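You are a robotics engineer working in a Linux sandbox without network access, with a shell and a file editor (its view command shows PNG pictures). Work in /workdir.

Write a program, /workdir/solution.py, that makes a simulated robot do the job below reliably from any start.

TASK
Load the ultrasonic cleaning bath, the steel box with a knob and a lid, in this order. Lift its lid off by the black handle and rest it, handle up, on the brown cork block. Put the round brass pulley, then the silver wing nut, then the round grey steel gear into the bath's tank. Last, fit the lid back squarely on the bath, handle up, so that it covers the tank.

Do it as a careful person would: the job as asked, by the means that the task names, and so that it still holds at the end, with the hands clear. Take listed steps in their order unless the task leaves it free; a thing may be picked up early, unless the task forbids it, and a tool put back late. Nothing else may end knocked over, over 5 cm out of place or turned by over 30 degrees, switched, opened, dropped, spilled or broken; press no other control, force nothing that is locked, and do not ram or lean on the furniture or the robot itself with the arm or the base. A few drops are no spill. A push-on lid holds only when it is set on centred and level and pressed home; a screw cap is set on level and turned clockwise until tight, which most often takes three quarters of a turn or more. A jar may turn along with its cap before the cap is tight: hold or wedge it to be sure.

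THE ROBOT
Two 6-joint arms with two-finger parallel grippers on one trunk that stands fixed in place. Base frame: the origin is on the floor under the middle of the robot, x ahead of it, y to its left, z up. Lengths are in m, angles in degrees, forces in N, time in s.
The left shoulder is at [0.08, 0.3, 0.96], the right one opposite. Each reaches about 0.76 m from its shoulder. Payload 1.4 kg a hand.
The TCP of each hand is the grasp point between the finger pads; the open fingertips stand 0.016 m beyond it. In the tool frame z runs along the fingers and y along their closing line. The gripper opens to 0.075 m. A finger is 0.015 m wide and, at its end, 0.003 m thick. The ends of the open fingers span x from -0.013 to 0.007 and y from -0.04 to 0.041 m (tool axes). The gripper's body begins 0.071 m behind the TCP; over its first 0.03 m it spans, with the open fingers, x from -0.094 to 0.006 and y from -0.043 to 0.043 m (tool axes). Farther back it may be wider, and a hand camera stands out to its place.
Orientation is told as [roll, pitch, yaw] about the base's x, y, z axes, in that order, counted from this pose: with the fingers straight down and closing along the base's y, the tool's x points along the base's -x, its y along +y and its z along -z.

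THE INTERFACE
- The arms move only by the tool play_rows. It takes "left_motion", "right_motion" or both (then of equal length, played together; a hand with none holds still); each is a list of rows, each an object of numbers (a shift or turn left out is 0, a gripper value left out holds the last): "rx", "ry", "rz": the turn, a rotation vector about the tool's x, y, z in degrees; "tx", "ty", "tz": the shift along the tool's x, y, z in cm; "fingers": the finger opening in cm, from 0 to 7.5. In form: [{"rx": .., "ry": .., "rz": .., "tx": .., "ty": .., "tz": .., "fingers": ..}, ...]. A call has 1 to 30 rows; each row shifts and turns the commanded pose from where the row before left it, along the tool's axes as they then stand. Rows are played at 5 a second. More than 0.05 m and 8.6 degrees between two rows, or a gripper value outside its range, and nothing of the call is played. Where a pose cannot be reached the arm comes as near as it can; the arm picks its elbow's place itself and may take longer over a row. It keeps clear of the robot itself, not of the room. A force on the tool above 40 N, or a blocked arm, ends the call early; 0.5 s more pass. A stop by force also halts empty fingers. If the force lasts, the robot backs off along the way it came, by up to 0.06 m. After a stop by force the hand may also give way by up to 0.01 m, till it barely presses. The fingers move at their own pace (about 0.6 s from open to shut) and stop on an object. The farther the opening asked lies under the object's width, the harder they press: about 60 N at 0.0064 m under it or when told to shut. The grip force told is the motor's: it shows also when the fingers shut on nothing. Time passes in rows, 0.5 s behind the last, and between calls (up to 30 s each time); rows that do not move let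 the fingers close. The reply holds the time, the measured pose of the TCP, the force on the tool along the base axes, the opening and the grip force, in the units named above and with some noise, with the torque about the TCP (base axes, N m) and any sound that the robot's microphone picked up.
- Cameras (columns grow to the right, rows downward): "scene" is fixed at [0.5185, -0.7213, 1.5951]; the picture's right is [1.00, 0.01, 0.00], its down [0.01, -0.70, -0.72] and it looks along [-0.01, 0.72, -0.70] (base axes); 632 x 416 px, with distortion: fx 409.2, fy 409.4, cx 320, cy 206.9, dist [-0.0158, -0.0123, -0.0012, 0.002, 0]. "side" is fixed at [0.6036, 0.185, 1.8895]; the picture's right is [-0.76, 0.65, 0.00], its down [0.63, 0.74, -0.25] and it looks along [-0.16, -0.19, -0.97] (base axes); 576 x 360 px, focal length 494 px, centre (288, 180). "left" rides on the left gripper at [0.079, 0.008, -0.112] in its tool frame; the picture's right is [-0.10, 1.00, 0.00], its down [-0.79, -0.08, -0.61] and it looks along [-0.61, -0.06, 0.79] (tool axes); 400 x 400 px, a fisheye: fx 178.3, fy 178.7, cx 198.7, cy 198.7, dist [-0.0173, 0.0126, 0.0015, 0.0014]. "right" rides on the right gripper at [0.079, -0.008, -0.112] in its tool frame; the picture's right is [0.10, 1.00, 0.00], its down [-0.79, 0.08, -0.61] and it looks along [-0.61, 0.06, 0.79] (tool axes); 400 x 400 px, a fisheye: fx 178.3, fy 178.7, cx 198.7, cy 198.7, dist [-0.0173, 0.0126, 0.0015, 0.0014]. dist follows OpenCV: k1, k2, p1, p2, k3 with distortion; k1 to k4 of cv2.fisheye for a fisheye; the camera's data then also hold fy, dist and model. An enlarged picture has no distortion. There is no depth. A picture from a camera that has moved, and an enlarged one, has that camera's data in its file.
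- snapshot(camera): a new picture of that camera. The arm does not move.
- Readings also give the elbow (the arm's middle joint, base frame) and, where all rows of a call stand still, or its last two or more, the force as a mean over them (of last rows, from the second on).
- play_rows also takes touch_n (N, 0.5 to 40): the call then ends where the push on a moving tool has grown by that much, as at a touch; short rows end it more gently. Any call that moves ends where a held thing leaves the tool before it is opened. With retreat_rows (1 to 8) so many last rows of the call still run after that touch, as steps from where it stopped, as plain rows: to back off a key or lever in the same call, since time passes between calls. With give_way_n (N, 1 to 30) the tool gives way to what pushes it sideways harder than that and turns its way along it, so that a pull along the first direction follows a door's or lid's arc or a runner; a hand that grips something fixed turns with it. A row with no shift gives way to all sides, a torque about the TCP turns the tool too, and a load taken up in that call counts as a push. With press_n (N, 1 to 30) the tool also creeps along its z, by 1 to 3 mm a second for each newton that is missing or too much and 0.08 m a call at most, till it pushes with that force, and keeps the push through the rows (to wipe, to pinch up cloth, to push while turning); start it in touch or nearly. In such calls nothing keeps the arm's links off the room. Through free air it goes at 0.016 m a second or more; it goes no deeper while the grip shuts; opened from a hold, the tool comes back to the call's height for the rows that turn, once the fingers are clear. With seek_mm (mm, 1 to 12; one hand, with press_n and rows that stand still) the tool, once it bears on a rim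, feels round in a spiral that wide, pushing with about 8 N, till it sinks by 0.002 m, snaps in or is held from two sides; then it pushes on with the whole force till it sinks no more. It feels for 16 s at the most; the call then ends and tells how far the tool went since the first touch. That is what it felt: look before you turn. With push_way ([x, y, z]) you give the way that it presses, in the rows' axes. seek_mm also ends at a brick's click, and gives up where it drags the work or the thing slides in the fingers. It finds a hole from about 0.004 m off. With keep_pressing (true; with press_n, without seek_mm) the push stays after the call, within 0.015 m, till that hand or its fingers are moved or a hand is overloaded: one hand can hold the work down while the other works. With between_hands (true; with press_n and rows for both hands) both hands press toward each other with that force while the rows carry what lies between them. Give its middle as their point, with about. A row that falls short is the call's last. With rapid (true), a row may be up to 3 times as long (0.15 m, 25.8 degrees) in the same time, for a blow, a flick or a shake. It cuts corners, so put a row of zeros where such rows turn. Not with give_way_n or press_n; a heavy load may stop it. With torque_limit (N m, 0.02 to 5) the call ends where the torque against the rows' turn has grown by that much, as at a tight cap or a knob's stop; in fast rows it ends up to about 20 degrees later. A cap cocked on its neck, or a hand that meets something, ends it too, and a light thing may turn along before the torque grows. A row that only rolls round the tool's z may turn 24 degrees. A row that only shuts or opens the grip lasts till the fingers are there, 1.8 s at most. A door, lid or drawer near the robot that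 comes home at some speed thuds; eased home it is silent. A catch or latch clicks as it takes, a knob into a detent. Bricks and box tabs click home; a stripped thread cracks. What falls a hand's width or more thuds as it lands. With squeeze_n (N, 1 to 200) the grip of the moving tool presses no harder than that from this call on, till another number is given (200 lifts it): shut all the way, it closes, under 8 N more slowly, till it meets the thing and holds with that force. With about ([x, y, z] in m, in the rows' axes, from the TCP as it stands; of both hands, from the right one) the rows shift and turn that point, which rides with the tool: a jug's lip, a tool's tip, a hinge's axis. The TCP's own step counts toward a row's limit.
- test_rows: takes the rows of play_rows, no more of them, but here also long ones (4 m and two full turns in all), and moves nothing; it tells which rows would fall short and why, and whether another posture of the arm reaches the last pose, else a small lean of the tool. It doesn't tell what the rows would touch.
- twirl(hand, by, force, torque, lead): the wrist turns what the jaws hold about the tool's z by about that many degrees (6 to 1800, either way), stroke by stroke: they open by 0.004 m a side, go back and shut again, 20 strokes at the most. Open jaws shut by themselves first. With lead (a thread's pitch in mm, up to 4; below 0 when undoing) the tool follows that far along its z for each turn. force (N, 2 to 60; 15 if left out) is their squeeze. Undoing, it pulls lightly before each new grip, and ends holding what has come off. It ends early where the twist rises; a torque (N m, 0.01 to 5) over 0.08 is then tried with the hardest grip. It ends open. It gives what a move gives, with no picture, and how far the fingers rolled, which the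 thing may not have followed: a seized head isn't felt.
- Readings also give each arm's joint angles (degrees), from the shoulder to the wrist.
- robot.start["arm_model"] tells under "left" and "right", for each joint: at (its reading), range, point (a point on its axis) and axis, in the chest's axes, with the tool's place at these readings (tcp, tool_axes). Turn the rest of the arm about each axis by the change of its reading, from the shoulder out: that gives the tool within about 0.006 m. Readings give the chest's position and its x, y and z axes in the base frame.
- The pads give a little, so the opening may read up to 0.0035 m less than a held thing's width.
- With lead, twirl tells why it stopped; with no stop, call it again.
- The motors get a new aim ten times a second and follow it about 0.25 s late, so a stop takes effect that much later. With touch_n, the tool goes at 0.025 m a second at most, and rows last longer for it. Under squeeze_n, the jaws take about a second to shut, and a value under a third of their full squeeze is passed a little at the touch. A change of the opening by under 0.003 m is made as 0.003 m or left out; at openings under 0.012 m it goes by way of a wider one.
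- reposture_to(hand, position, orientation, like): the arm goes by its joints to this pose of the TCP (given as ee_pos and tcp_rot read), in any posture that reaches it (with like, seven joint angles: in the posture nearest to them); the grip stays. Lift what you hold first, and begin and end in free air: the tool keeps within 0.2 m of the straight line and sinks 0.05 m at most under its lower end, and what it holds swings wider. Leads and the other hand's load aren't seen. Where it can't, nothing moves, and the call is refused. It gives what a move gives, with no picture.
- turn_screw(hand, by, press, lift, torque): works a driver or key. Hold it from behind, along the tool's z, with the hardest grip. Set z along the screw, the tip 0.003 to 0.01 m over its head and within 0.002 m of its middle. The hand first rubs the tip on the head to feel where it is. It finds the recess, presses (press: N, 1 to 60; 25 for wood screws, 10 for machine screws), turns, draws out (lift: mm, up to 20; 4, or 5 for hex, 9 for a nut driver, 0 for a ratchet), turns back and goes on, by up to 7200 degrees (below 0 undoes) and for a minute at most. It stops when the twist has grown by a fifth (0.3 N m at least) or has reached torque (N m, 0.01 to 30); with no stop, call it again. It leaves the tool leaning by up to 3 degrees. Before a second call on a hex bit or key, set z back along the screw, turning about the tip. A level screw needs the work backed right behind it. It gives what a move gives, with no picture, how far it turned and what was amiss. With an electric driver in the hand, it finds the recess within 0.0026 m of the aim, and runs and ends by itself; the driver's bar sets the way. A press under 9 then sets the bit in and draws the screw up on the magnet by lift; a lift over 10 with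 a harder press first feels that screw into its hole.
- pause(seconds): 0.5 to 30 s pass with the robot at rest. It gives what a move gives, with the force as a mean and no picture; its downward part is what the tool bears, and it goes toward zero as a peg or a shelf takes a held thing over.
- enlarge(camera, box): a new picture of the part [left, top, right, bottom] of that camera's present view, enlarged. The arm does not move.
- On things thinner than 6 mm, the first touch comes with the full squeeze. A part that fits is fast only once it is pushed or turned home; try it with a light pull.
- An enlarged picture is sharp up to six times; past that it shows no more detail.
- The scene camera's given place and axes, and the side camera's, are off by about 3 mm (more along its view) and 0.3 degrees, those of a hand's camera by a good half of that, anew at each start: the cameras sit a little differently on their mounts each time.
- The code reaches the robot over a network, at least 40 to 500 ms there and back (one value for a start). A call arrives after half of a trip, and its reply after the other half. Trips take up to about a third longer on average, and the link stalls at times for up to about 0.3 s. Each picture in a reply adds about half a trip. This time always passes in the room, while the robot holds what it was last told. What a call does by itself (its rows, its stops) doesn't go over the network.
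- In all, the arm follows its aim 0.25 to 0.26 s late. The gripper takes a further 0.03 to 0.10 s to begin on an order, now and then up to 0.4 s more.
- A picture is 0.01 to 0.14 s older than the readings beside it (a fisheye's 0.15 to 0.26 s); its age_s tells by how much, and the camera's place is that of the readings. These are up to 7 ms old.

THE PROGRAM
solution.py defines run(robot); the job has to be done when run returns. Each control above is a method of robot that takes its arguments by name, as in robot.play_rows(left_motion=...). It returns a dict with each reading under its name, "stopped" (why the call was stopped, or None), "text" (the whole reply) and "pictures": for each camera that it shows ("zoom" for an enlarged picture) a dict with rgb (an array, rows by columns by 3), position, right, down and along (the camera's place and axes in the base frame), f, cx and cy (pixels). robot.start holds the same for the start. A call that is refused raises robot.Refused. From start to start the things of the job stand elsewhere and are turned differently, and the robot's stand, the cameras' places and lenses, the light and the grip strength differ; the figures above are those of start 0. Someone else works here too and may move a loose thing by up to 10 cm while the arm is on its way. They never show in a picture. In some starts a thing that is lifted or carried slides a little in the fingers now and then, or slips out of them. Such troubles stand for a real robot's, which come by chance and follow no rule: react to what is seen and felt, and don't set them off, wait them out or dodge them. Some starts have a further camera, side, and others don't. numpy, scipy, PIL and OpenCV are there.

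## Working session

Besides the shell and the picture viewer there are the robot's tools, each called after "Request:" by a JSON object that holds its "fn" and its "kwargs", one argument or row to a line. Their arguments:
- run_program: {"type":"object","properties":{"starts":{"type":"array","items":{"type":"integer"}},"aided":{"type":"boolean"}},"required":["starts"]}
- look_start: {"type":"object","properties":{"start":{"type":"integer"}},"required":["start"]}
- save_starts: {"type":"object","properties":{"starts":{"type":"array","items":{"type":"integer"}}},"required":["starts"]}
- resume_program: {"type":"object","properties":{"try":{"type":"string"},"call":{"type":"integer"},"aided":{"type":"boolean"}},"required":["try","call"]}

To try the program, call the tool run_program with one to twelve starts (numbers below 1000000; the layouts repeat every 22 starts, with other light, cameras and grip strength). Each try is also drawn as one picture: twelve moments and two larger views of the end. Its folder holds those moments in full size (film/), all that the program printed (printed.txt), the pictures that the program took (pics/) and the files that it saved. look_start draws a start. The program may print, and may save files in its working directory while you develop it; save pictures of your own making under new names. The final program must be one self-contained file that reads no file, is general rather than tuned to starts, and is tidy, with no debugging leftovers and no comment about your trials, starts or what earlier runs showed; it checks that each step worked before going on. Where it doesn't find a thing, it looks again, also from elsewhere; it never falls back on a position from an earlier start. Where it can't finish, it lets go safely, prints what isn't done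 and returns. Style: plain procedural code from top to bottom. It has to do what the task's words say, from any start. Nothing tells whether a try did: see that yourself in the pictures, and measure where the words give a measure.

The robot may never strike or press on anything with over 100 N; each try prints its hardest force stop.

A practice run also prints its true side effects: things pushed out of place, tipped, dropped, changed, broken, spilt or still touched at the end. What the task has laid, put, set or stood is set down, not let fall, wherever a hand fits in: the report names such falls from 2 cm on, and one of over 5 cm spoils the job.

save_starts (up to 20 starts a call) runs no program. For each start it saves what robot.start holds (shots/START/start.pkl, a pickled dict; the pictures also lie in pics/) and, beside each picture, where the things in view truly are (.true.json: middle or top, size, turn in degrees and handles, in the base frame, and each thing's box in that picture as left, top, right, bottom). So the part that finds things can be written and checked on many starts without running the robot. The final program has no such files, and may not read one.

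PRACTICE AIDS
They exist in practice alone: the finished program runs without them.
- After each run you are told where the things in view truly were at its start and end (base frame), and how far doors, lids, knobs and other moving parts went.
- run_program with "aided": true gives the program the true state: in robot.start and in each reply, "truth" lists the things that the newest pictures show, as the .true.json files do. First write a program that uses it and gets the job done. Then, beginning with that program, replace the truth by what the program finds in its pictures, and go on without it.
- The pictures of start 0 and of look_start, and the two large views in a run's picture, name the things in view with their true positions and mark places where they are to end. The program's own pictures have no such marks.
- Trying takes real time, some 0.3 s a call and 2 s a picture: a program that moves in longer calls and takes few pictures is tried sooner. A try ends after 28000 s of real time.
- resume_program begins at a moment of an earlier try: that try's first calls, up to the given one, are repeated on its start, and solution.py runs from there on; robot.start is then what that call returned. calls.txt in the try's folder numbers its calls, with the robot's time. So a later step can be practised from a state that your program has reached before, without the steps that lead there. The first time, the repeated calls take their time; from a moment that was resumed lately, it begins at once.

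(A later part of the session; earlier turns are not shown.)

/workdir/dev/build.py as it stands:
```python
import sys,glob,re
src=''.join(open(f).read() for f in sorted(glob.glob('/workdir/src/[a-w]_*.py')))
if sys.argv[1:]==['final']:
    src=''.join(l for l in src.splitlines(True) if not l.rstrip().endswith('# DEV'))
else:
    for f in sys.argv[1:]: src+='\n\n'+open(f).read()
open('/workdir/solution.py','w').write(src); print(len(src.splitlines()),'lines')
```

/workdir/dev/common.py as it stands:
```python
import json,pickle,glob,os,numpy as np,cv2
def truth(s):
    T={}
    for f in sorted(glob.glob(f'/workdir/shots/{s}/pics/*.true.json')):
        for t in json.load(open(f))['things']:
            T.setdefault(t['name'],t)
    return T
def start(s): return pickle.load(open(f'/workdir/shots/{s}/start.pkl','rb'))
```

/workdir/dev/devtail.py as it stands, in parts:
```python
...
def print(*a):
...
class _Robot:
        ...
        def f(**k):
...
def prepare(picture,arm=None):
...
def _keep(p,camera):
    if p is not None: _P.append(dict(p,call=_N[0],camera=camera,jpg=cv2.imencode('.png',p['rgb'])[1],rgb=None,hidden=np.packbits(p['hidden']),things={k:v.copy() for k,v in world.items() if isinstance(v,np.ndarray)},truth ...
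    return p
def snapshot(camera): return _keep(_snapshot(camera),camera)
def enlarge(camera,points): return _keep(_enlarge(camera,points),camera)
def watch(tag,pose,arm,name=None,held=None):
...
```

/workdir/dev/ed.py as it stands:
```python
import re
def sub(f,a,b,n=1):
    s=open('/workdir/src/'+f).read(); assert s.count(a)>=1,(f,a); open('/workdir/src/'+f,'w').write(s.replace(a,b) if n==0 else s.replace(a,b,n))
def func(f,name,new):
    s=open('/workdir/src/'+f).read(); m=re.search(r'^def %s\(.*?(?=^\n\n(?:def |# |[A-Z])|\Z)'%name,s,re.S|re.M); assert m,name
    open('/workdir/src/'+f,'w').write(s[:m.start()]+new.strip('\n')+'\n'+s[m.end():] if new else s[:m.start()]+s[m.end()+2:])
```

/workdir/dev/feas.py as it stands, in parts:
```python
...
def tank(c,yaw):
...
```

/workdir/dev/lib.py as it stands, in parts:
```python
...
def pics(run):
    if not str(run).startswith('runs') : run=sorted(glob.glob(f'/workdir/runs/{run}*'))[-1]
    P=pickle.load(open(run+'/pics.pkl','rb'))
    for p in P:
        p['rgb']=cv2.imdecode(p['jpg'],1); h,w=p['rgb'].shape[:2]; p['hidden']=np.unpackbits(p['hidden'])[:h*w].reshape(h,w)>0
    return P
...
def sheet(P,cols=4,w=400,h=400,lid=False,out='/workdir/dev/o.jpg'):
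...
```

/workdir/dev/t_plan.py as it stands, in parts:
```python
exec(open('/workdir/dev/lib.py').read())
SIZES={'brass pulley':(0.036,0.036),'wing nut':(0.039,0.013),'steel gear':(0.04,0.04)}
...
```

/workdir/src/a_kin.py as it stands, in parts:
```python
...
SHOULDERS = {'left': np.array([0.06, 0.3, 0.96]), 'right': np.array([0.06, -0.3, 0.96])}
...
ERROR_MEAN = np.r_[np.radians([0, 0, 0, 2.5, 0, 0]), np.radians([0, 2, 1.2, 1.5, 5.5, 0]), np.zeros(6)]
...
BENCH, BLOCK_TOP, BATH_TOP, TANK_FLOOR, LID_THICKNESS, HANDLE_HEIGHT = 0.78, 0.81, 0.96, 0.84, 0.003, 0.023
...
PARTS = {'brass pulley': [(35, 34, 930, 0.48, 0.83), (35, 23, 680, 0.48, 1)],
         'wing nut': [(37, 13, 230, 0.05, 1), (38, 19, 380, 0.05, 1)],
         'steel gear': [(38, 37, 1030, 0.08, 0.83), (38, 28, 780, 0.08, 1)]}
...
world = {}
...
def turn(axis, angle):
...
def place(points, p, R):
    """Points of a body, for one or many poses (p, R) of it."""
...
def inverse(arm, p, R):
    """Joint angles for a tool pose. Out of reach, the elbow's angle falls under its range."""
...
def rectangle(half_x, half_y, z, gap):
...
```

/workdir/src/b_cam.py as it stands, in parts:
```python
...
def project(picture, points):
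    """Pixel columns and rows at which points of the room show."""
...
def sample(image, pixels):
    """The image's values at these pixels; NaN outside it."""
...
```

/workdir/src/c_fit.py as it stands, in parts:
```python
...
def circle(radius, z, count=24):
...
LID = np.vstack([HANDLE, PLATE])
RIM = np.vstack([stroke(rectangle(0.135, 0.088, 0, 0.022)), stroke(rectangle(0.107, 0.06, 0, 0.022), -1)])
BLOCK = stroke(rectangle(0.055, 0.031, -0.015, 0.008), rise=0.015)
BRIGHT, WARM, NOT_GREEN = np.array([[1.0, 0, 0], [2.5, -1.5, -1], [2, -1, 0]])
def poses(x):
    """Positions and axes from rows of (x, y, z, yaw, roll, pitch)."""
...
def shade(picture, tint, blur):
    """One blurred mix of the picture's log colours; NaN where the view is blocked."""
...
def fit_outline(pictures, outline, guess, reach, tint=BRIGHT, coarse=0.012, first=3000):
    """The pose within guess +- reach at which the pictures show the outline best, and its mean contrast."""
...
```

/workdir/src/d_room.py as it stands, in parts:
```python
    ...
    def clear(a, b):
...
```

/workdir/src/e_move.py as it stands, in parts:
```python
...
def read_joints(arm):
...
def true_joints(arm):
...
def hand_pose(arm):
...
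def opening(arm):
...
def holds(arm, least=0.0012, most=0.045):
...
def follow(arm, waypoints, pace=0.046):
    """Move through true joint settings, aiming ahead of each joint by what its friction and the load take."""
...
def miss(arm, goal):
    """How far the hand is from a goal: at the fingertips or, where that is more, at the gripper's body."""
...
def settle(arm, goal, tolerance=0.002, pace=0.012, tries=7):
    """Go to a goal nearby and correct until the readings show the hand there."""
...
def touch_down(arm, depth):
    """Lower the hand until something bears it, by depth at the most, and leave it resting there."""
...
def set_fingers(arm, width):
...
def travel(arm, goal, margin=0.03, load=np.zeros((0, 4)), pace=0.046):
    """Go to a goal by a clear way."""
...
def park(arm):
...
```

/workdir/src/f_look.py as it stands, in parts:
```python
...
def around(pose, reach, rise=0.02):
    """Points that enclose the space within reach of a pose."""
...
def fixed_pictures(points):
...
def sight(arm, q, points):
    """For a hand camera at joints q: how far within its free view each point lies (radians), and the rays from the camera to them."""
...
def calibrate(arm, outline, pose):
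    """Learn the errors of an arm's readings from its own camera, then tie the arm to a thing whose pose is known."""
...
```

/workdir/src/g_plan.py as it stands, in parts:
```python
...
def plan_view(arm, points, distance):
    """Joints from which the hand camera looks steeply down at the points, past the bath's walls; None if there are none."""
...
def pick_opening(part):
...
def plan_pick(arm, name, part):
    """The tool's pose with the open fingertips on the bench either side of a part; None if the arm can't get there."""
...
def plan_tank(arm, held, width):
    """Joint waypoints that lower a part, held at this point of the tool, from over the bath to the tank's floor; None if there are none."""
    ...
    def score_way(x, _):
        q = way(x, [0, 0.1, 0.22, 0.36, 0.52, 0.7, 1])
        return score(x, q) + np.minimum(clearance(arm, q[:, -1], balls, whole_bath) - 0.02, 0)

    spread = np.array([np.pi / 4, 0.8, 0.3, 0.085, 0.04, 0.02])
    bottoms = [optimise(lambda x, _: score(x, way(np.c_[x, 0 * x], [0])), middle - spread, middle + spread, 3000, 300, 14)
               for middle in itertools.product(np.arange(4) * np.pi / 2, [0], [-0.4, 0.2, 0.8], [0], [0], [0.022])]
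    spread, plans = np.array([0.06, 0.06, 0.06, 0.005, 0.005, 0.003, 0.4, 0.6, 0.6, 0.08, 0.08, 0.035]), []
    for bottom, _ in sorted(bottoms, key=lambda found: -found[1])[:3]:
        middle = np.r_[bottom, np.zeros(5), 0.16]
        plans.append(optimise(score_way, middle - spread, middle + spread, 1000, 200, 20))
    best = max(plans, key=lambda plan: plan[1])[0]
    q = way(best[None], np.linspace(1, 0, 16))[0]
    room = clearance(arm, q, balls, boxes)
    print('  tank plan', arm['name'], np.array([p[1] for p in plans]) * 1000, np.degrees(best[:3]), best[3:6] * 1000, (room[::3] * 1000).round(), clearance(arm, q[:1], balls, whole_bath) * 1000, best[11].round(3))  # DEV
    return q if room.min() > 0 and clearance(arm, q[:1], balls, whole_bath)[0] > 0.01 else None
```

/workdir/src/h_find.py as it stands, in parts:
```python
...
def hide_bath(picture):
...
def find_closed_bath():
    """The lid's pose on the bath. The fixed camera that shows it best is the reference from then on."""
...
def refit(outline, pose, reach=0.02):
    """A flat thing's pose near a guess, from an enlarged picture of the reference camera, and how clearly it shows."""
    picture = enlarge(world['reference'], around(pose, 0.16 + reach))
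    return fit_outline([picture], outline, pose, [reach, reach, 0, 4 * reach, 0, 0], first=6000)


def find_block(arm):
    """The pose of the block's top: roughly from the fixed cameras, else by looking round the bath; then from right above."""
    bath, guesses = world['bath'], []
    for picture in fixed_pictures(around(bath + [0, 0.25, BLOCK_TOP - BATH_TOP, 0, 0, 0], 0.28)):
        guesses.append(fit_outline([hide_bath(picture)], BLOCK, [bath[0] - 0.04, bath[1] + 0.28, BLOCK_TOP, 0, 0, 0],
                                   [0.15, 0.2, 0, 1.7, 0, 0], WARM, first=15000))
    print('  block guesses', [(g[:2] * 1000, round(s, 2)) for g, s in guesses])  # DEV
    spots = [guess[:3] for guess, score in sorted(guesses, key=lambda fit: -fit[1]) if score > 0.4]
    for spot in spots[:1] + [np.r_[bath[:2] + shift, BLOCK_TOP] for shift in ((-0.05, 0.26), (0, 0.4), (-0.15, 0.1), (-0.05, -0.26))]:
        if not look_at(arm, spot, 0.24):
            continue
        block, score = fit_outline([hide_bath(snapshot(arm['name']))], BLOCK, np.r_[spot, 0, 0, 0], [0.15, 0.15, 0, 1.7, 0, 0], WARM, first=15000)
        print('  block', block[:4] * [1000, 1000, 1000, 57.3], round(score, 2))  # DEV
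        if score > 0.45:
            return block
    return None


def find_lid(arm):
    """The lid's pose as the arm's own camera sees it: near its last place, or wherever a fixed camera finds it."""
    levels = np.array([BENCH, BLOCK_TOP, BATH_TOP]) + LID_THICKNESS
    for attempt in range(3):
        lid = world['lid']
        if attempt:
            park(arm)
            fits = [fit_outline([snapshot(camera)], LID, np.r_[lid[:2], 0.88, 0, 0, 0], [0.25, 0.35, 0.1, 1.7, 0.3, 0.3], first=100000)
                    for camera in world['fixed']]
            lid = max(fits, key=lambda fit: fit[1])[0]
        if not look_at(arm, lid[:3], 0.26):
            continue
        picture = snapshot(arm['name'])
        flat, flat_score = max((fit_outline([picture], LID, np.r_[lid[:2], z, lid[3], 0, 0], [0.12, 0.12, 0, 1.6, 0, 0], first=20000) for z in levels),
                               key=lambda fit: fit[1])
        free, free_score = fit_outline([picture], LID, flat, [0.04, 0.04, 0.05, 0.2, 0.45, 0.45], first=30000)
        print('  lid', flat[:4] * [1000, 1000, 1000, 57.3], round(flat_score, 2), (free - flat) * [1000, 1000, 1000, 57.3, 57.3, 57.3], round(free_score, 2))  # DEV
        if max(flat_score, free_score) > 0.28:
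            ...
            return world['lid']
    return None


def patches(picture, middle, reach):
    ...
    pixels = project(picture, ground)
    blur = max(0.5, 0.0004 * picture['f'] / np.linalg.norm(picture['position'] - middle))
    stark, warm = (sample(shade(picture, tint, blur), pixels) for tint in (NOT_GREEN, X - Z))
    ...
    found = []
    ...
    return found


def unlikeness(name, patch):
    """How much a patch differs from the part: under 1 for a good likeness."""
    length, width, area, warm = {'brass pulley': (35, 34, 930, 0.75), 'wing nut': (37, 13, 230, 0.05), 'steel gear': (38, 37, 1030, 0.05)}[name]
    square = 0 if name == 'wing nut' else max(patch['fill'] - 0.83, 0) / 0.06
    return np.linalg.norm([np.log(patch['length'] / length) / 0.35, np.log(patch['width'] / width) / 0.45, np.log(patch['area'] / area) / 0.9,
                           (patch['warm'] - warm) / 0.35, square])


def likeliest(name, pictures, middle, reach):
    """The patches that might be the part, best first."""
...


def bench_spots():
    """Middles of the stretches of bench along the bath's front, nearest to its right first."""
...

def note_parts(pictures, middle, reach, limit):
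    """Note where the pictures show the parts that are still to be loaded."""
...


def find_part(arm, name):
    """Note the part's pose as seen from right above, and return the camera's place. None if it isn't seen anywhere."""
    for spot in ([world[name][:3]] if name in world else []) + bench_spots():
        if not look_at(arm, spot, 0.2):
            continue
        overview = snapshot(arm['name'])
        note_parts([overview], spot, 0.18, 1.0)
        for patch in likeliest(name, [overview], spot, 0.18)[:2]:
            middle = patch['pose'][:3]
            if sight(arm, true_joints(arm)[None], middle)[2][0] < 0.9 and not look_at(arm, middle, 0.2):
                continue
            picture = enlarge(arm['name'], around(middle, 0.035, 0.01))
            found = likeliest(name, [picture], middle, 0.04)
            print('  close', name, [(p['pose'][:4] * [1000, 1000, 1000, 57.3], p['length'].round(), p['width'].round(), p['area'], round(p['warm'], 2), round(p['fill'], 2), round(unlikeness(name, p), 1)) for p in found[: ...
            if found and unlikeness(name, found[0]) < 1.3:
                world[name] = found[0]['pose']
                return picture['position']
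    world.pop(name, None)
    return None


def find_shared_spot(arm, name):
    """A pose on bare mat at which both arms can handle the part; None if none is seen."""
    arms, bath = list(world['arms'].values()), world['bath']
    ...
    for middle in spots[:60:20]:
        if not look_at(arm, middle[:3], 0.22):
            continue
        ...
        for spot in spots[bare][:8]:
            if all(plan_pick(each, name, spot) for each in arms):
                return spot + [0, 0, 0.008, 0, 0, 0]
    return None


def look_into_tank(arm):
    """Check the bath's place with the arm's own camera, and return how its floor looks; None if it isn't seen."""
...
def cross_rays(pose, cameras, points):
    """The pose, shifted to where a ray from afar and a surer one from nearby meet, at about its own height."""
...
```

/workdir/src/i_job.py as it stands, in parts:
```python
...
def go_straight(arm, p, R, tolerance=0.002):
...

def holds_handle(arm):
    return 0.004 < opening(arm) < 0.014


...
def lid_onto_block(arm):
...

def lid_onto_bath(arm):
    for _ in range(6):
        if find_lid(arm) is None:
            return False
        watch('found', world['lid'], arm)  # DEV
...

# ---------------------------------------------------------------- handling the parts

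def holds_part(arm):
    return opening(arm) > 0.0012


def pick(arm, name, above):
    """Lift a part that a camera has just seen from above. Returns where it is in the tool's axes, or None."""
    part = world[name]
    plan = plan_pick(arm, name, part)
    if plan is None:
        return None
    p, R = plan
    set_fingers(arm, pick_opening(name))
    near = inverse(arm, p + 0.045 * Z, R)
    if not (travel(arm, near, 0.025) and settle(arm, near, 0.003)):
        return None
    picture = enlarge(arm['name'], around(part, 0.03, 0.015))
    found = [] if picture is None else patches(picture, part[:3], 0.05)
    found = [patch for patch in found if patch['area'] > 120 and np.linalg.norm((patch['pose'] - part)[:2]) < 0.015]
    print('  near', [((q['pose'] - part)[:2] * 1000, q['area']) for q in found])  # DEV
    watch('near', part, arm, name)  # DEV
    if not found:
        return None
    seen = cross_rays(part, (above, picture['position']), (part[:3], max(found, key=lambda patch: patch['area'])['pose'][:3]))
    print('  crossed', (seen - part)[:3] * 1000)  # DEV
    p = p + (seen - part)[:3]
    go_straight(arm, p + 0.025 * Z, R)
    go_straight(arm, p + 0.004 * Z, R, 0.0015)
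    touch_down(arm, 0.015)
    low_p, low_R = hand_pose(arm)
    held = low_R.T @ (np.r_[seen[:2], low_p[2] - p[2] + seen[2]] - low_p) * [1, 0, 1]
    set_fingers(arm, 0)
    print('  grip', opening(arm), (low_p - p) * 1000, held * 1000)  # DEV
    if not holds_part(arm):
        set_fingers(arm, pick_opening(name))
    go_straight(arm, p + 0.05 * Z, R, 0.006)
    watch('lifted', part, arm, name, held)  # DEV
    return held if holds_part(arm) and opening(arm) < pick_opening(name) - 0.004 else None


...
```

```bash
cd /workdir && python3 - <<'E'
exec(open('dev/ed.py').read())
sub('g_plan.py',"for bottom, _ in sorted(bottoms, key=lambda found: -found[1])[:3]:","for bottom, _ in sorted(bottoms, key=lambda found: -found[1])[:5]:")
func('h_find.py','look_at','''
def look_at(arm, middle, radius, distance):
    """Bring the hand camera over the space round a point; False if it can't get there."""
    q = plan_view(arm, circle(radius, 0, 5)[1:] + middle, distance)
    return q is not None and travel(arm, q)
''')
func('h_find.py','find_block','''
def find_block(arm):
    """The pose of the block's top: roughly from the fixed cameras, else by looking round the bath; then from right above."""
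    bath = world['bath']
    beside = np.r_[bath[:2] + [-0.04, 0.28], BLOCK_TOP, 0, 0, 0]
    guesses = [fit_outline([hide_bath(picture)], BLOCK, beside, [0.15, 0.2, 0, 1.7, 0, 0], WARM, first=15000)
               for picture in fixed_pictures(around(beside, 0.28))]
    print('  block guesses', [(g[:2] * 1000, round(s, 2)) for g, s in guesses])  # DEV
    spots = [guess[:3] for guess, score in sorted(guesses, key=lambda fit: -fit[1]) if score > 0.27]
    for spot in spots[:1] + [np.r_[bath[:2] + shift, BLOCK_TOP] for shift in ((-0.05, 0.25), (0, 0.38), (0.08, 0.25), (-0.15, 0.1), (-0.05, -0.26))]:
        for _ in range(2):
            if not look_at(arm, spot, 0.07, 0.25):
                break
            picture = hide_bath(snapshot(arm['name']))
            block, score = fit_outline([picture], BLOCK, np.r_[spot, 0, 0, 0], [0.15, 0.15, 0, 1.7, 0, 0], WARM, first=15000)
            warmth = sample(shade(picture, X - Z, 1), project(picture, place(rectangle(0.04, 0.018, 0, 0.01), *poses(block))))
            print('  block', block[:4] * [1000, 1000, 1000, 57.3], round(score, 2), np.sort(warmth)[[2, 12, -3]].astype(float).round(2).tolist())  # DEV
            if score < 0.25 or np.mean(warmth > 0.25) < 0.7:
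                break
            if score > 0.35 and np.linalg.norm(block[:3] - spot) < 0.06:
                return block
            spot = block[:3]
    return None
''')
sub('h_find.py',"if not look_at(arm, lid[:3], 0.26):","if not look_at(arm, lid[:3], 0.09, 0.27):")
func('h_find.py','patches','''
def ground(pose, half_x, half_y):
    """A level grid of points round a pose, a millimetre apart."""
    x, y = np.meshgrid(np.arange(-half_x, half_x, 0.001), np.arange(-half_y, half_y, 0.001))
    return np.stack([x, y, 0 * x], -1) @ turn(Z, pose[3]).T + pose[:3]


def patches(picture, middle, reach):
    """The small things that stand out from the green mat round a point, as seen from above."""
    grid = ground(np.r_[middle, 0], reach, reach)
    pixels = project(picture, grid)
    blur = max(0.5, 0.0004 * picture['f'] / np.linalg.norm(picture['position'] - middle))
    stark, warm, green = (sample(shade(picture, tint, size), pixels) for tint, size in ((NOT_GREEN, blur), (X - Z, blur), (Y - X, 3 * blur)))
    if np.isfinite(green).sum() < 500:
        return []
    mat = cv2.morphologyEx(np.uint8(green > 0.55 * np.nanpercentile(green, 80)), cv2.MORPH_OPEN, np.ones((9, 9)))
    if not mat.any():
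        return []
    bench = cv2.fillConvexPoly(np.zeros_like(mat), cv2.convexHull(cv2.findNonZero(mat)), 1)
    mask = bench * (stark > np.median(stark[mat > 0]) + 0.65)
    mask = cv2.morphologyEx(mask, cv2.MORPH_CLOSE, cv2.getStructuringElement(cv2.MORPH_ELLIPSE, (5, 5)))
    found = []
    for contour in cv2.findContours(mask, cv2.RETR_EXTERNAL, cv2.CHAIN_APPROX_NONE)[0]:
        inside = cv2.drawContours(np.zeros_like(mask), [contour], 0, 1, -1) > 0
        if 40 < inside.sum() < 2200:
            rows, columns = np.nonzero(inside)
            axes = np.linalg.eigh(np.cov(columns, rows))[1][:, ::-1]
            found.append({'pose': np.r_[grid[rows, columns].mean(0), np.arctan2(axes[1, 0], axes[0, 0]), 0, 0],
                          'size': (np.ptp(np.c_[columns, rows] @ axes, axis=0) + 1) / 1000, 'area': inside.sum(), 'warm': np.nanmedian(warm[inside]),
                          'fill': cv2.contourArea(cv2.convexHull(contour)) / max(np.prod(cv2.minAreaRect(contour)[1]), 1)})
    return found
''')
func('h_find.py','unlikeness','''
def unlikeness(name, patch):
    """How much a patch differs from the part, which may have tipped over once it was handled: under 1 for a good likeness."""
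    return min(np.linalg.norm([*np.log(1000 * patch['size'] / [length, width]) / [0.35, 0.45], np.log(patch['area'] / area) / 0.9,
                               (patch['warm'] - warm) / 0.25, max(patch['fill'] - fill, 0) / 0.06])
               for length, width, area, warm, fill in PARTS[name][:1 + (name in world['handled'])])
''')
func('h_find.py','likeliest','''
def likeliest(name, found, limit):
    """The patches that might be the part, best first."""
    return sorted((patch for patch in found if unlikeness(name, patch) < limit), key=lambda patch: unlikeness(name, patch))
''')
func('h_find.py','note_parts','''
def note_parts(found, limit):
    """Note where these patches show the parts that are still to be loaded."""
    for name in world['waiting']:
        for patch in likeliest(name, found, limit)[:1]:
            world['parts'][name] = patch
        print('  note', name, [(p['pose'][:2] * 1000, round(unlikeness(name, p), 1)) for p in likeliest(name, found, 2.2)[:3]])  # DEV
''')
func('h_find.py','find_part','''
def find_part(arm, name):
    """Note the part as seen from right above, and return the camera's place. None if it isn't seen anywhere."""
    for spot in ([world['parts'][name]['pose'][:3]] if name in world['parts'] else []) + bench_spots():
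        if not look_at(arm, spot, 0.04, 0.2):
            continue
        overview = patches(hide_bath(snapshot(arm['name'])), spot, 0.2)
        note_parts(overview, 1.0)
        for patch in likeliest(name, overview, 2.2)[:3]:
            middle = patch['pose'][:3]
            within, rays = sight(arm, true_joints(arm), middle)
            if (within[0] < 0.1 or rays[0, 2] > -0.93 * np.linalg.norm(rays)) and not look_at(arm, middle, 0.04, 0.2):
                continue
            picture = enlarge(arm['name'], around(patch['pose'], 0.04, 0.01))
            found = [] if picture is None else patches(hide_bath(picture), middle, 0.05)
            print('  close', name, [(p['pose'][:4] * [1000, 1000, 1000, 57.3], (p['size'] * 1000).round(), p['area'], round(p['warm'], 2), round(p['fill'], 2), round(unlikeness(name, p), 1)) for p in likeliest(name, found, 9)[:1]])  # DEV
            for part in likeliest(name, found, 1.3)[:1]:
                world['parts'][name] = part
                return picture['position']
    world['parts'].pop(name, None)
    return None
''')
sub('h_find.py','''def find_shared_spot(arm, name):
    """A pose on bare mat at which both arms can handle the part; None if none is seen."""''','''def find_shared_spot(arm, name, part):
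    """The part as it would lie on bare mat where both arms can handle it; None if no such place is seen."""''')
sub('h_find.py',"if not look_at(arm, middle[:3], 0.22):","if not look_at(arm, middle[:3], 0.05, 0.22):")
sub('h_find.py','''            if all(plan_pick(each, name, spot) for each in arms):
                return spot + [0, 0, 0.008, 0, 0, 0]''','''            moved = dict(part, pose=spot + [0, 0, 0.008, 0, 0, 0])
            if all(plan_pick(each, name, moved) for each in arms):
                return moved''')
func('h_find.py','look_into_tank','''
def tank_floor():
    return ground(world['bath'] + [0, 0, TANK_FLOOR + 0.008 - BATH_TOP, 0, 0, 0], 0.107, 0.06)


def look_into_tank(arm, view):
    """The tank's floor as the hand camera sees it from the joints view; None if the arm can't get there."""
    if view is None or not travel(arm, view):
        return None
    settle(arm, view)
    seen, score = fit_outline([snapshot(arm['name'])], RIM, world['bath'], [0.03, 0.03, 0, 0.1, 0, 0], first=8000)  # DEV
    print('  rim', (seen - world['bath'])[:4] * [1000, 1000, 1000, 57.3], round(score, 2))  # DEV
    picture = enlarge(arm['name'], tank_floor()[::17, ::19].reshape(-1, 3))
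    return None if picture is None else sample(shade(picture, BRIGHT, 0.8), project(picture, tank_floor()))


def newcomer(before, after):
    """Where the tank's floor shows a thing that wasn't there before; None if it shows none."""
    if before is None or after is None:
        return None
    after, nearby = after - np.nanmedian(after - before), np.ones((5, 5))
    changed = np.maximum(after - cv2.dilate(before, nearby), cv2.erode(before, nearby) - after) > 0.08
    area = cv2.boxFilter(np.float32(changed), -1, (31, 31), normalize=False, borderType=cv2.BORDER_CONSTANT)
    print('  newcomer', area.max(), changed.sum())  # DEV
    _P.append(dict(floors=(before, after)))  # DEV
    return tank_floor()[area > 0.9 * area.max()].mean(0) if area.max() > 30 else None
''')

s=open('src/i_job.py').read()
i=s.index("# ---------------------------------------------------------------- handling the parts")
open('src/i_job.py','w').write(s[:i]+'''# ---------------------------------------------------------------- handling the parts

def pick(arm, name, above):
    """Lift a part that a camera has just seen from above. Returns where it is in the tool's axes, or None."""
    part = world['parts'][name]
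    pose, plan = part['pose'], plan_pick(arm, name, part)
    if plan is None:
        return None
    p, R = plan
    set_fingers(arm, pick_opening(part))
    near = inverse(arm, p + 0.045 * Z, R)
    if not (travel(arm, near, 0.025) and settle(arm, near, 0.003)):
        return None
    picture = enlarge(arm['name'], around(pose, 0.03, 0.015))
    found = [] if picture is None else patches(picture, pose[:3], 0.05)
    found = [patch for patch in found if patch['area'] > 0.4 * part['area'] and np.linalg.norm((patch['pose'] - pose)[:2]) < 0.015]
    print('  near', [((q['pose'] - pose)[:2] * 1000, q['area']) for q in found])  # DEV
    watch('near', pose, arm, name)  # DEV
    if not found:
        return None
    seen = cross_rays(pose, (above, picture['position']), (pose[:3], max(found, key=lambda patch: patch['area'])['pose'][:3]))
    print('  crossed', (seen - pose)[:3] * 1000)  # DEV
    p = p + (seen - pose)[:3]
    go_straight(arm, p + 0.025 * Z, R)
    go_straight(arm, p + 0.004 * Z, R, 0.0015)
    touch_down(arm, 0.015)
    low_p, low_R = hand_pose(arm)
    held = low_R.T @ (np.r_[seen[:2], low_p[2] - p[2] + seen[2]] - low_p) * [1, 0, 1]
    set_fingers(arm, 0)
    world['handled'].add(name)
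    print('  grip', opening(arm), world['reading'][arm['name'] + '_grasp_force'], (low_p - p) * 1000, held * 1000)  # DEV
    if not holds(arm):
        set_fingers(arm, pick_opening(part))
    go_straight(arm, p + 0.05 * Z, R, 0.006)
    watch('lifted', pose, arm, name, held)  # DEV
    return held if holds(arm) else None


def carry_part(arm, held, goal):
    return travel(arm, goal, 0.025, np.r_[held, 0.02][None], 0.035) and settle(arm, goal, 0.003) and holds(arm)


def set_down(arm, name, held, part):
    """Rest the held part on the bench, as part tells, and let go of it."""
    plan = plan_pick(arm, name, part)
    if plan and carry_part(arm, held, inverse(arm, plan[0] + 0.045 * Z, plan[1])):
        p, R = plan
        go_straight(arm, p + 0.012 * Z, R)
        touch_down(arm, 0.025)
        set_fingers(arm, pick_opening(part))
        go_straight(arm, p + 0.05 * Z, R, 0.006)


def bath_is_in_place(arm):
    """Whether the reference camera and the hand's camera together show the rim where it should be."""
    bath = world['bath']
    pictures = [enlarge(world['reference'], around(bath, 0.27)), snapshot(arm['name'])]
    seen, score = fit_outline(pictures, RIM, bath, [0.11, 0.11, 0, 0.4, 0, 0], first=20000)
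    print('  in place', (seen - bath)[:4] * [1000, 1000, 1000, 57.3], round(score, 2))  # DEV
    return score < 0.15 or np.linalg.norm((seen - bath)[:4] * [1, 1, 0, 0.1]) < 0.012


def lower_into_tank(arm, name, held):
    """Carry a part to the tank's floor and let go there. False if that didn't come about."""
    way = plan_tank(arm, held, opening(arm))
    if way is None or not (carry_part(arm, held, way[0]) and bath_is_in_place(arm)):
        return False
    depth, on_track = 0, True
    while on_track and depth < 15:
        watch('tank', world['bath'], arm, name, held)  # DEV
        depth += 3
        on_track = follow(arm, way[depth - 2:depth + 1], 0.012) and miss(arm, way[depth]) < 0.014
        if on_track:
            settle(arm, way[depth], 0.003, tries=2)
        on_track = on_track and holds(arm) and miss(arm, way[depth]) < 0.01
        print('  down', depth, round(miss(arm, way[depth]) * 1000, 1), opening(arm), world['reading'][arm['name'] + '_contact_force'])  # DEV
    watch('bottom', world['bath'], arm, name, held)  # DEV
    if on_track:
        set_fingers(arm, opening(arm) + 0.008)
    for depth in range(depth - 3, -1, -3):
        follow(arm, way[depth:depth + 3][::-1], 0.015)
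        settle(arm, way[depth], 0.004, tries=2)
    return on_track


def take_turn(arm):
    """Put the other arm out of the way, and see that this one knows its errors."""
    if not all(park(other) for other in world['arms'].values() if other is not arm):
        return False
    return arm['calibrated'] or calibrate(arm, RIM, world['bath'])


def fetch(name, arms):
    """Find the part and lift it with the first of the arms that can. Returns that arm and where it holds the part, or None."""
    for _ in range(5):
        known = world['parts'].get(name)
        for arm in sorted(arms, key=lambda arm: known is not None and plan_pick(arm, name, known) is None):
            above = find_part(arm, name) if take_turn(arm) else None
            if above is not None:
                break
        else:
            return None
        held = pick(arm, name, above)
        if held is not None:
            return arm, held
    return None


def load(name):
    """Get a part into the tank, by way of the bench if the arm that can fetch it doesn't reach the tank."""
    arms = sorted(world['arms'].values(), key=lambda arm: (not arm['reaches tank'], arm['side']))
    view = plan_view(arms[0], tank_floor()[10::99, 10::193].reshape(-1, 3), 0.32) if take_turn(arms[0]) else None
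    before, let_go = look_into_tank(arms[0], view), False
    for _ in range(6):
        fetched = fetch(name, arms)
        if fetched is None:
            break
        (arm, held), part = fetched, world['parts'].pop(name)
        if arm['reaches tank']:
            let_go = lower_into_tank(arm, name, held)
        else:
            part = find_shared_spot(arm, name, part) or part
        if holds(arm):
            set_down(arm, name, held, part)
        world['parts'][name] = dict(part, pose=np.r_[hand_pose(arm)[0][:2], part['pose'][2:]])
        if holds(arm):
            return False
        spot = newcomer(before, look_into_tank(arms[0], view)) if arm['reaches tank'] and take_turn(arms[0]) else None
        if spot is not None:
            watch('in', np.r_[spot, 0, 0, 0], arm, name)  # DEV
            world['loaded'].append(spot)
            return True
        if arm['reaches tank'] and not find_open_bath(world['bath']):
            break
    return let_go


# ---------------------------------------------------------------- the job

def do_job():
    """Take the steps in their order; returns those that are not done."""
    left, arms = world['arms']['left'], world['arms'].values()
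    todo = ['lid on the cork block', *(name + ' in the tank' for name in PARTS), 'lid back on the bath']
    world['bath'] = world['lid'] = find_closed_bath()
    if world['lid'] is None or not all(map(park, arms)):
        return todo
    world['bath'] = world['lid'] = refit(LID, world['lid'], 0.04)[0]
    watch('closed', world['lid'], left)  # DEV
    if not (calibrate(left, LID, world['lid']) and lid_onto_block(left)):
        return todo
    for arm in arms:
        arm['reaches tank'] = plan_tank(arm, 0.009 * Z, 0.038) is not None
    middle = bench_spots()[0]
    note_parts([patch for picture in fixed_pictures(around(middle, 0.3)) for patch in patches(hide_bath(picture), middle, 0.3)], 2.2)
    for done, name in enumerate(PARTS, 1):
        print(name)  # DEV
        if not load(name):
            return todo[done:]
        world['waiting'].remove(name)
        world['parts'].pop(name, None)
    print('lid back')  # DEV
    return [] if take_turn(left) and lid_onto_bath(left) else todo[-1:]


def run(robot):
    world.clear()
    world.update(robot=robot, reading=robot.start, arms={}, parts={}, waiting=list(PARTS), handled=set(), loaded=[])
    for name, side in (('left', 1), ('right', -1)):
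        arm = {'name': name, 'side': side, 'base': SHOULDERS[name], 'error': ERROR_MEAN, 'heading': np.zeros(6), 'calibrated': False}
        world['arms'][name], arm['aim'] = arm, read_joints(arm)
        prepare(robot.start['pictures'][name], arm)
    world['fixed'] = [camera for camera in robot.start['pictures'] if camera not in world['arms']]
    undone = do_job()
    if world['bath'] is not None:
        for arm in world['arms'].values():
            park(arm)
    print('Not done: ' + ', '.join(undone) if undone else 'Done.')
''')
sub('i_job.py','''def holds_handle(arm):
    return 0.004 < opening(arm) < 0.014
''','''def holds_handle(arm):
    return holds(arm, 0.004, 0.014)
''')
sub('i_job.py','''            park(arm)
            rim, score = refit(RIM, closed - [0, 0, LID_THICKNESS, 0, 0, 0], 0.03)
            print('rim', (closed - rim)[:4] * [1000, 1000, 1000, 57.3], round(score, 2))  # DEV
            world['bath'], world['lid offset'] = rim, (closed - rim)[:2] / 2
            return score > 0.25
''','''            is_open = find_open_bath(closed - [0, 0, LID_THICKNESS, 0, 0, 0])
            world['lid offset'] = np.clip((closed - world['bath'])[:2] / 2, -0.007, 0.007)
            return is_open
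''')
sub('i_job.py','''def lid_onto_bath(arm):
    for _ in range(6):
''','''def lid_onto_bath(arm):
    find_open_bath(world['bath'])
    for _ in range(6):
''')
sub('h_find.py','''def find_block(arm):''','''def find_open_bath(guess):
    """Note the pose of the bath's rim, seen with the arms out of the way. False if it isn't seen."""
    for arm in world['arms'].values():
        park(arm)
    for reach in (0.03, 0.13):
        rim, score = refit(RIM, guess, reach)
        print('rim', (rim - guess)[:4] * [1000, 1000, 1000, 57.3], round(score, 2))  # DEV
        if score > 0.3:
            world['bath'] = rim
            return True
    return False


def find_block(arm):''')
sub('h_find.py',"[reach, reach, 0, 4 * reach, 0, 0], first=6000)","[reach, reach, 0, 4 * reach, 0, 0], first=int(200000 * reach))")
E
python3 - <<'E'
s=open('/workdir/dev/lib.py').read()
s=s.replace("P=pickle.load(open(run+'/pics.pkl','rb'))","P=[p for p in pickle.load(open(run+'/pics.pkl','rb')) if 'jpg' in p]")
open('/workdir/dev/lib.py','w').write(s)
s=open('/workdir/dev/devtail.py').read()
s=s.replace("things={k:v.copy() for k,v in world.items() if isinstance(v,np.ndarray)}","things={**{k:v.copy() for k,v in world.items() if isinstance(v,np.ndarray)},**{k:v['pose'] for k,v in world['parts'].items()}}")
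open('/workdir/dev/devtail.py','w').write(s)
E
cat > dev/t_patch.py <<'E'
exec(open('/workdir/dev/lib.py').read())
world.update(handled=set())
for r in sys.argv[1:]:
    for p in pics(r):
        if p['camera'] not in('left','right') or 'bath' not in p['things']: continue
        world['bath']=p['things']['bath']
        for n in PARTS:
            t=p['truth'].get(n)
            if not t or t['centre'][2]>0.8: continue
            c=np.r_[t['centre'][:2],0.788]; ray=c-p['position']; d=np.linalg.norm(ray)
            u=project(p,c[None])[0]
            if d>0.3 or -ray[2]/d<0.8 or u.min()<30 or u.max()>370 or p['hidden'][int(u[1]),int(u[0])]: continue
            fish=p.get('model')=='fisheye'
            F=patches(hide_bath(dict(p)),c,0.2 if fish else 0.05); F=[f for f in F if np.linalg.norm(f['pose'][:2]-c[:2])<0.035]
            F=likeliest(n,F,99)[:1]
            print(r,p['call'],'fish' if fish else 'zoom',n[-4:],'d%.2f'%d,[((f['pose'][:2]-c[:2])*1000,f['size']*1000,int(f['area']),round(float(f['warm']),2),round(float(unlikeness(n,f)),1)) for f in F])
E
python3 dev/t_patch.py 012_start6 012_start9 2>&1 | sed 's/array//g' | tail -50
```

```text
012_start6 89 fish lley d0.21 [(([-1.1,  0.5]), ([37.2, 36.8]), 1012, 0.39, 0.4)]
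012_start6 90 zoom lley d0.21 [(([-0.7, -0.1]), ([36.3, 35.9]), 979, 0.43, 0.3)]
012_start6 110 fish  nut d0.25 [(([2.2, 0.4]), ([27.7, 16.4]), 247, -0.05, 1.1)]
012_start6 123 fish lley d0.20 [(([-9.3,  2.1]), ([36.1, 35.8]), 962, 0.38, 0.4)]
012_start6 124 zoom lley d0.20 [(([-9.1,  1.5]), ([35.8, 35.5]), 954, 0.4, 0.3)]
012_start6 157 fish  nut d0.24 []
012_start6 157 fish gear d0.23 []
012_start6 171 fish gear d0.19 [(([-1.5,  2.6]), ([37.8, 35.6]), 821, 0.04, 0.3)]
012_start6 175 fish  nut d0.22 [(([1.9, 0.9]), ([29.2, 15.5]), 229, -0.06, 0.9)]
012_start6 178 zoom  nut d0.20 [(([-3.1, -1. ]), ([39.6, 14. ]), 216, -0.05, 0.5)]
012_start6 181 zoom gear d0.20 [(([-0.1,  0.9]), ([42.7, 39.9]), 1155, 0.06, 0.4)]
012_start6 198 fish  nut d0.20 [(([-7.3,  3.7]), ([35. , 13.5]), 183, -0.08, 0.6)]
012_start6 199 zoom  nut d0.20 []
012_start9 77 fish lley d0.20 [(([ 4.5, -3. ]), ([37.6, 36.6]), 1067, 0.44, 0.3)]
012_start9 77 fish  nut d0.21 [(([ 1.6, -5.1]), ([40.6, 15.7]), 277, -0.03, 0.6)]
012_start9 77 fish gear d0.20 [(([ 1.4, -2.4]), ([40.8, 40.3]), 1204, 0.05, 0.3)]
012_start9 78 zoom lley d0.20 [(([ 4.4, -3.6]), ([36.9, 36.8]), 1023, 0.48, 0.3)]
012_start9 81 zoom lley d0.18 [(([ 6.3, -1.6]), ([45. , 36.1]), 1297, 0.54, 0.9)]
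012_start9 90 fish  nut d0.17 [(([ 7.6, -3.6]), ([29.7, 15.6]), 233, -0.02, 0.8)]
012_start9 90 fish gear d0.16 [(([ 3.8, -2. ]), ([40.9, 41.3]), 1215, 0.06, 0.4)]
012_start9 109 fish  nut d0.20 [(([ 3.3, -2.6]), ([29.3, 15.7]), 240, -0.03, 0.8)]
012_start9 109 fish gear d0.22 [(([ 0.1, -2.6]), ([40.1, 39. ]), 1128, 0.06, 0.2)]
012_start9 110 zoom  nut d0.20 [(([ 0.3, -4.1]), ([39.3, 13.8]), 201, -0.03, 0.4)]
012_start9 114 zoom  nut d0.18 [(([7.2, 1.4]), ([42. , 14.3]), 238, -0.01, 0.5)]
012_start9 148 fish gear d0.20 [(([ 2.3, -5.8]), ([39.6, 40.1]), 1133, 0.06, 0.2)]
012_start9 149 zoom gear d0.20 [(([ 2.9, -6.3]), ([40.4, 40.5]), 1125, 0.07, 0.3)]
012_start9 152 zoom gear d0.18 [(([ 4.2, -2.4]), ([45.4, 39.9]), 1235, 0.07, 0.6)]
012_start9 172 fish gear d0.20 [(([ 2.6, -3.8]), ([40.5, 40.1]), 1158, 0.06, 0.3)]
012_start9 173 zoom gear d0.20 [(([ 3.3, -3.6]), ([40.4, 39.5]), 1018, 0.06, 0.2)]
012_start9 178 zoom gear d0.18 [(([ 3.6, -2.4]), ([44.3, 38.6]), 1202, 0.07, 0.5)]
```

```bash
cd /workdir && python3 - <<'E'
exec(open('dev/lib.py').read())
P=[p for p in pics('012_start6') if p['call'] in (157,175,178,198,199,173,186,189)]
sheet(P,4,330,330)
E
```

```text
(no output)
```

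View /workdir/dev/o.jpg

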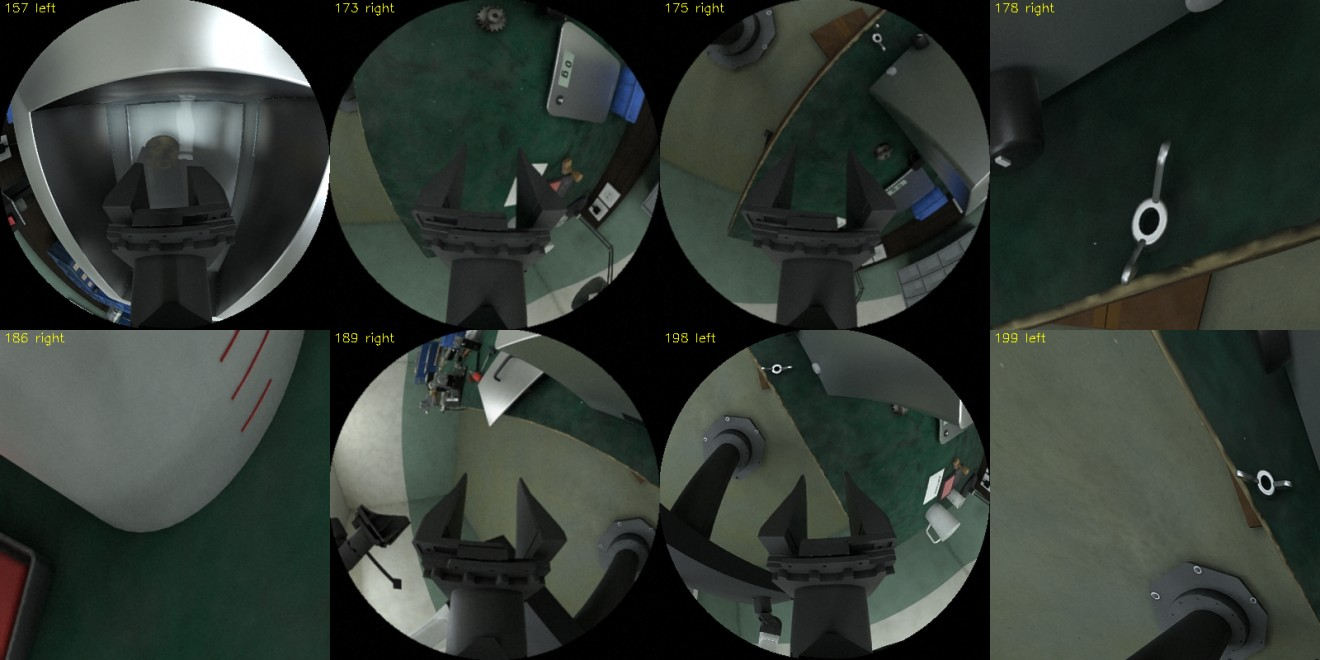

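```bash
cd /workdir && python3 - <<'E'
exec(open('dev/ed.py').read())
sub('h_find.py',"green > 0.55 * np.nanpercentile(green, 80)","green > np.clip(np.nanpercentile(green, 90) / 2, 0.08, 0.16)")
E
python3 dev/t_patch.py 012_start6 2>&1 | sed 's/array//g' | tail -4; python3 dev/build.py dev/devtail.py && python3 -m pyflakes solution.py 2>&1 | head
```

```text
012_start6 178 zoom  nut d0.20 [(([-3.1, -1. ]), ([39.6, 14. ]), 216, -0.05, 0.5)]
012_start6 181 zoom gear d0.20 [(([-0.1,  1. ]), ([42.7, 39.9]), 1151, 0.06, 0.4)]
012_start6 198 fish  nut d0.20 [(([-7.8,  4. ]), ([36.4, 13.5]), 189, -0.08, 0.6)]
012_start6 199 zoom  nut d0.20 []
1336 lines
python3.13: No module named pyflakes
```

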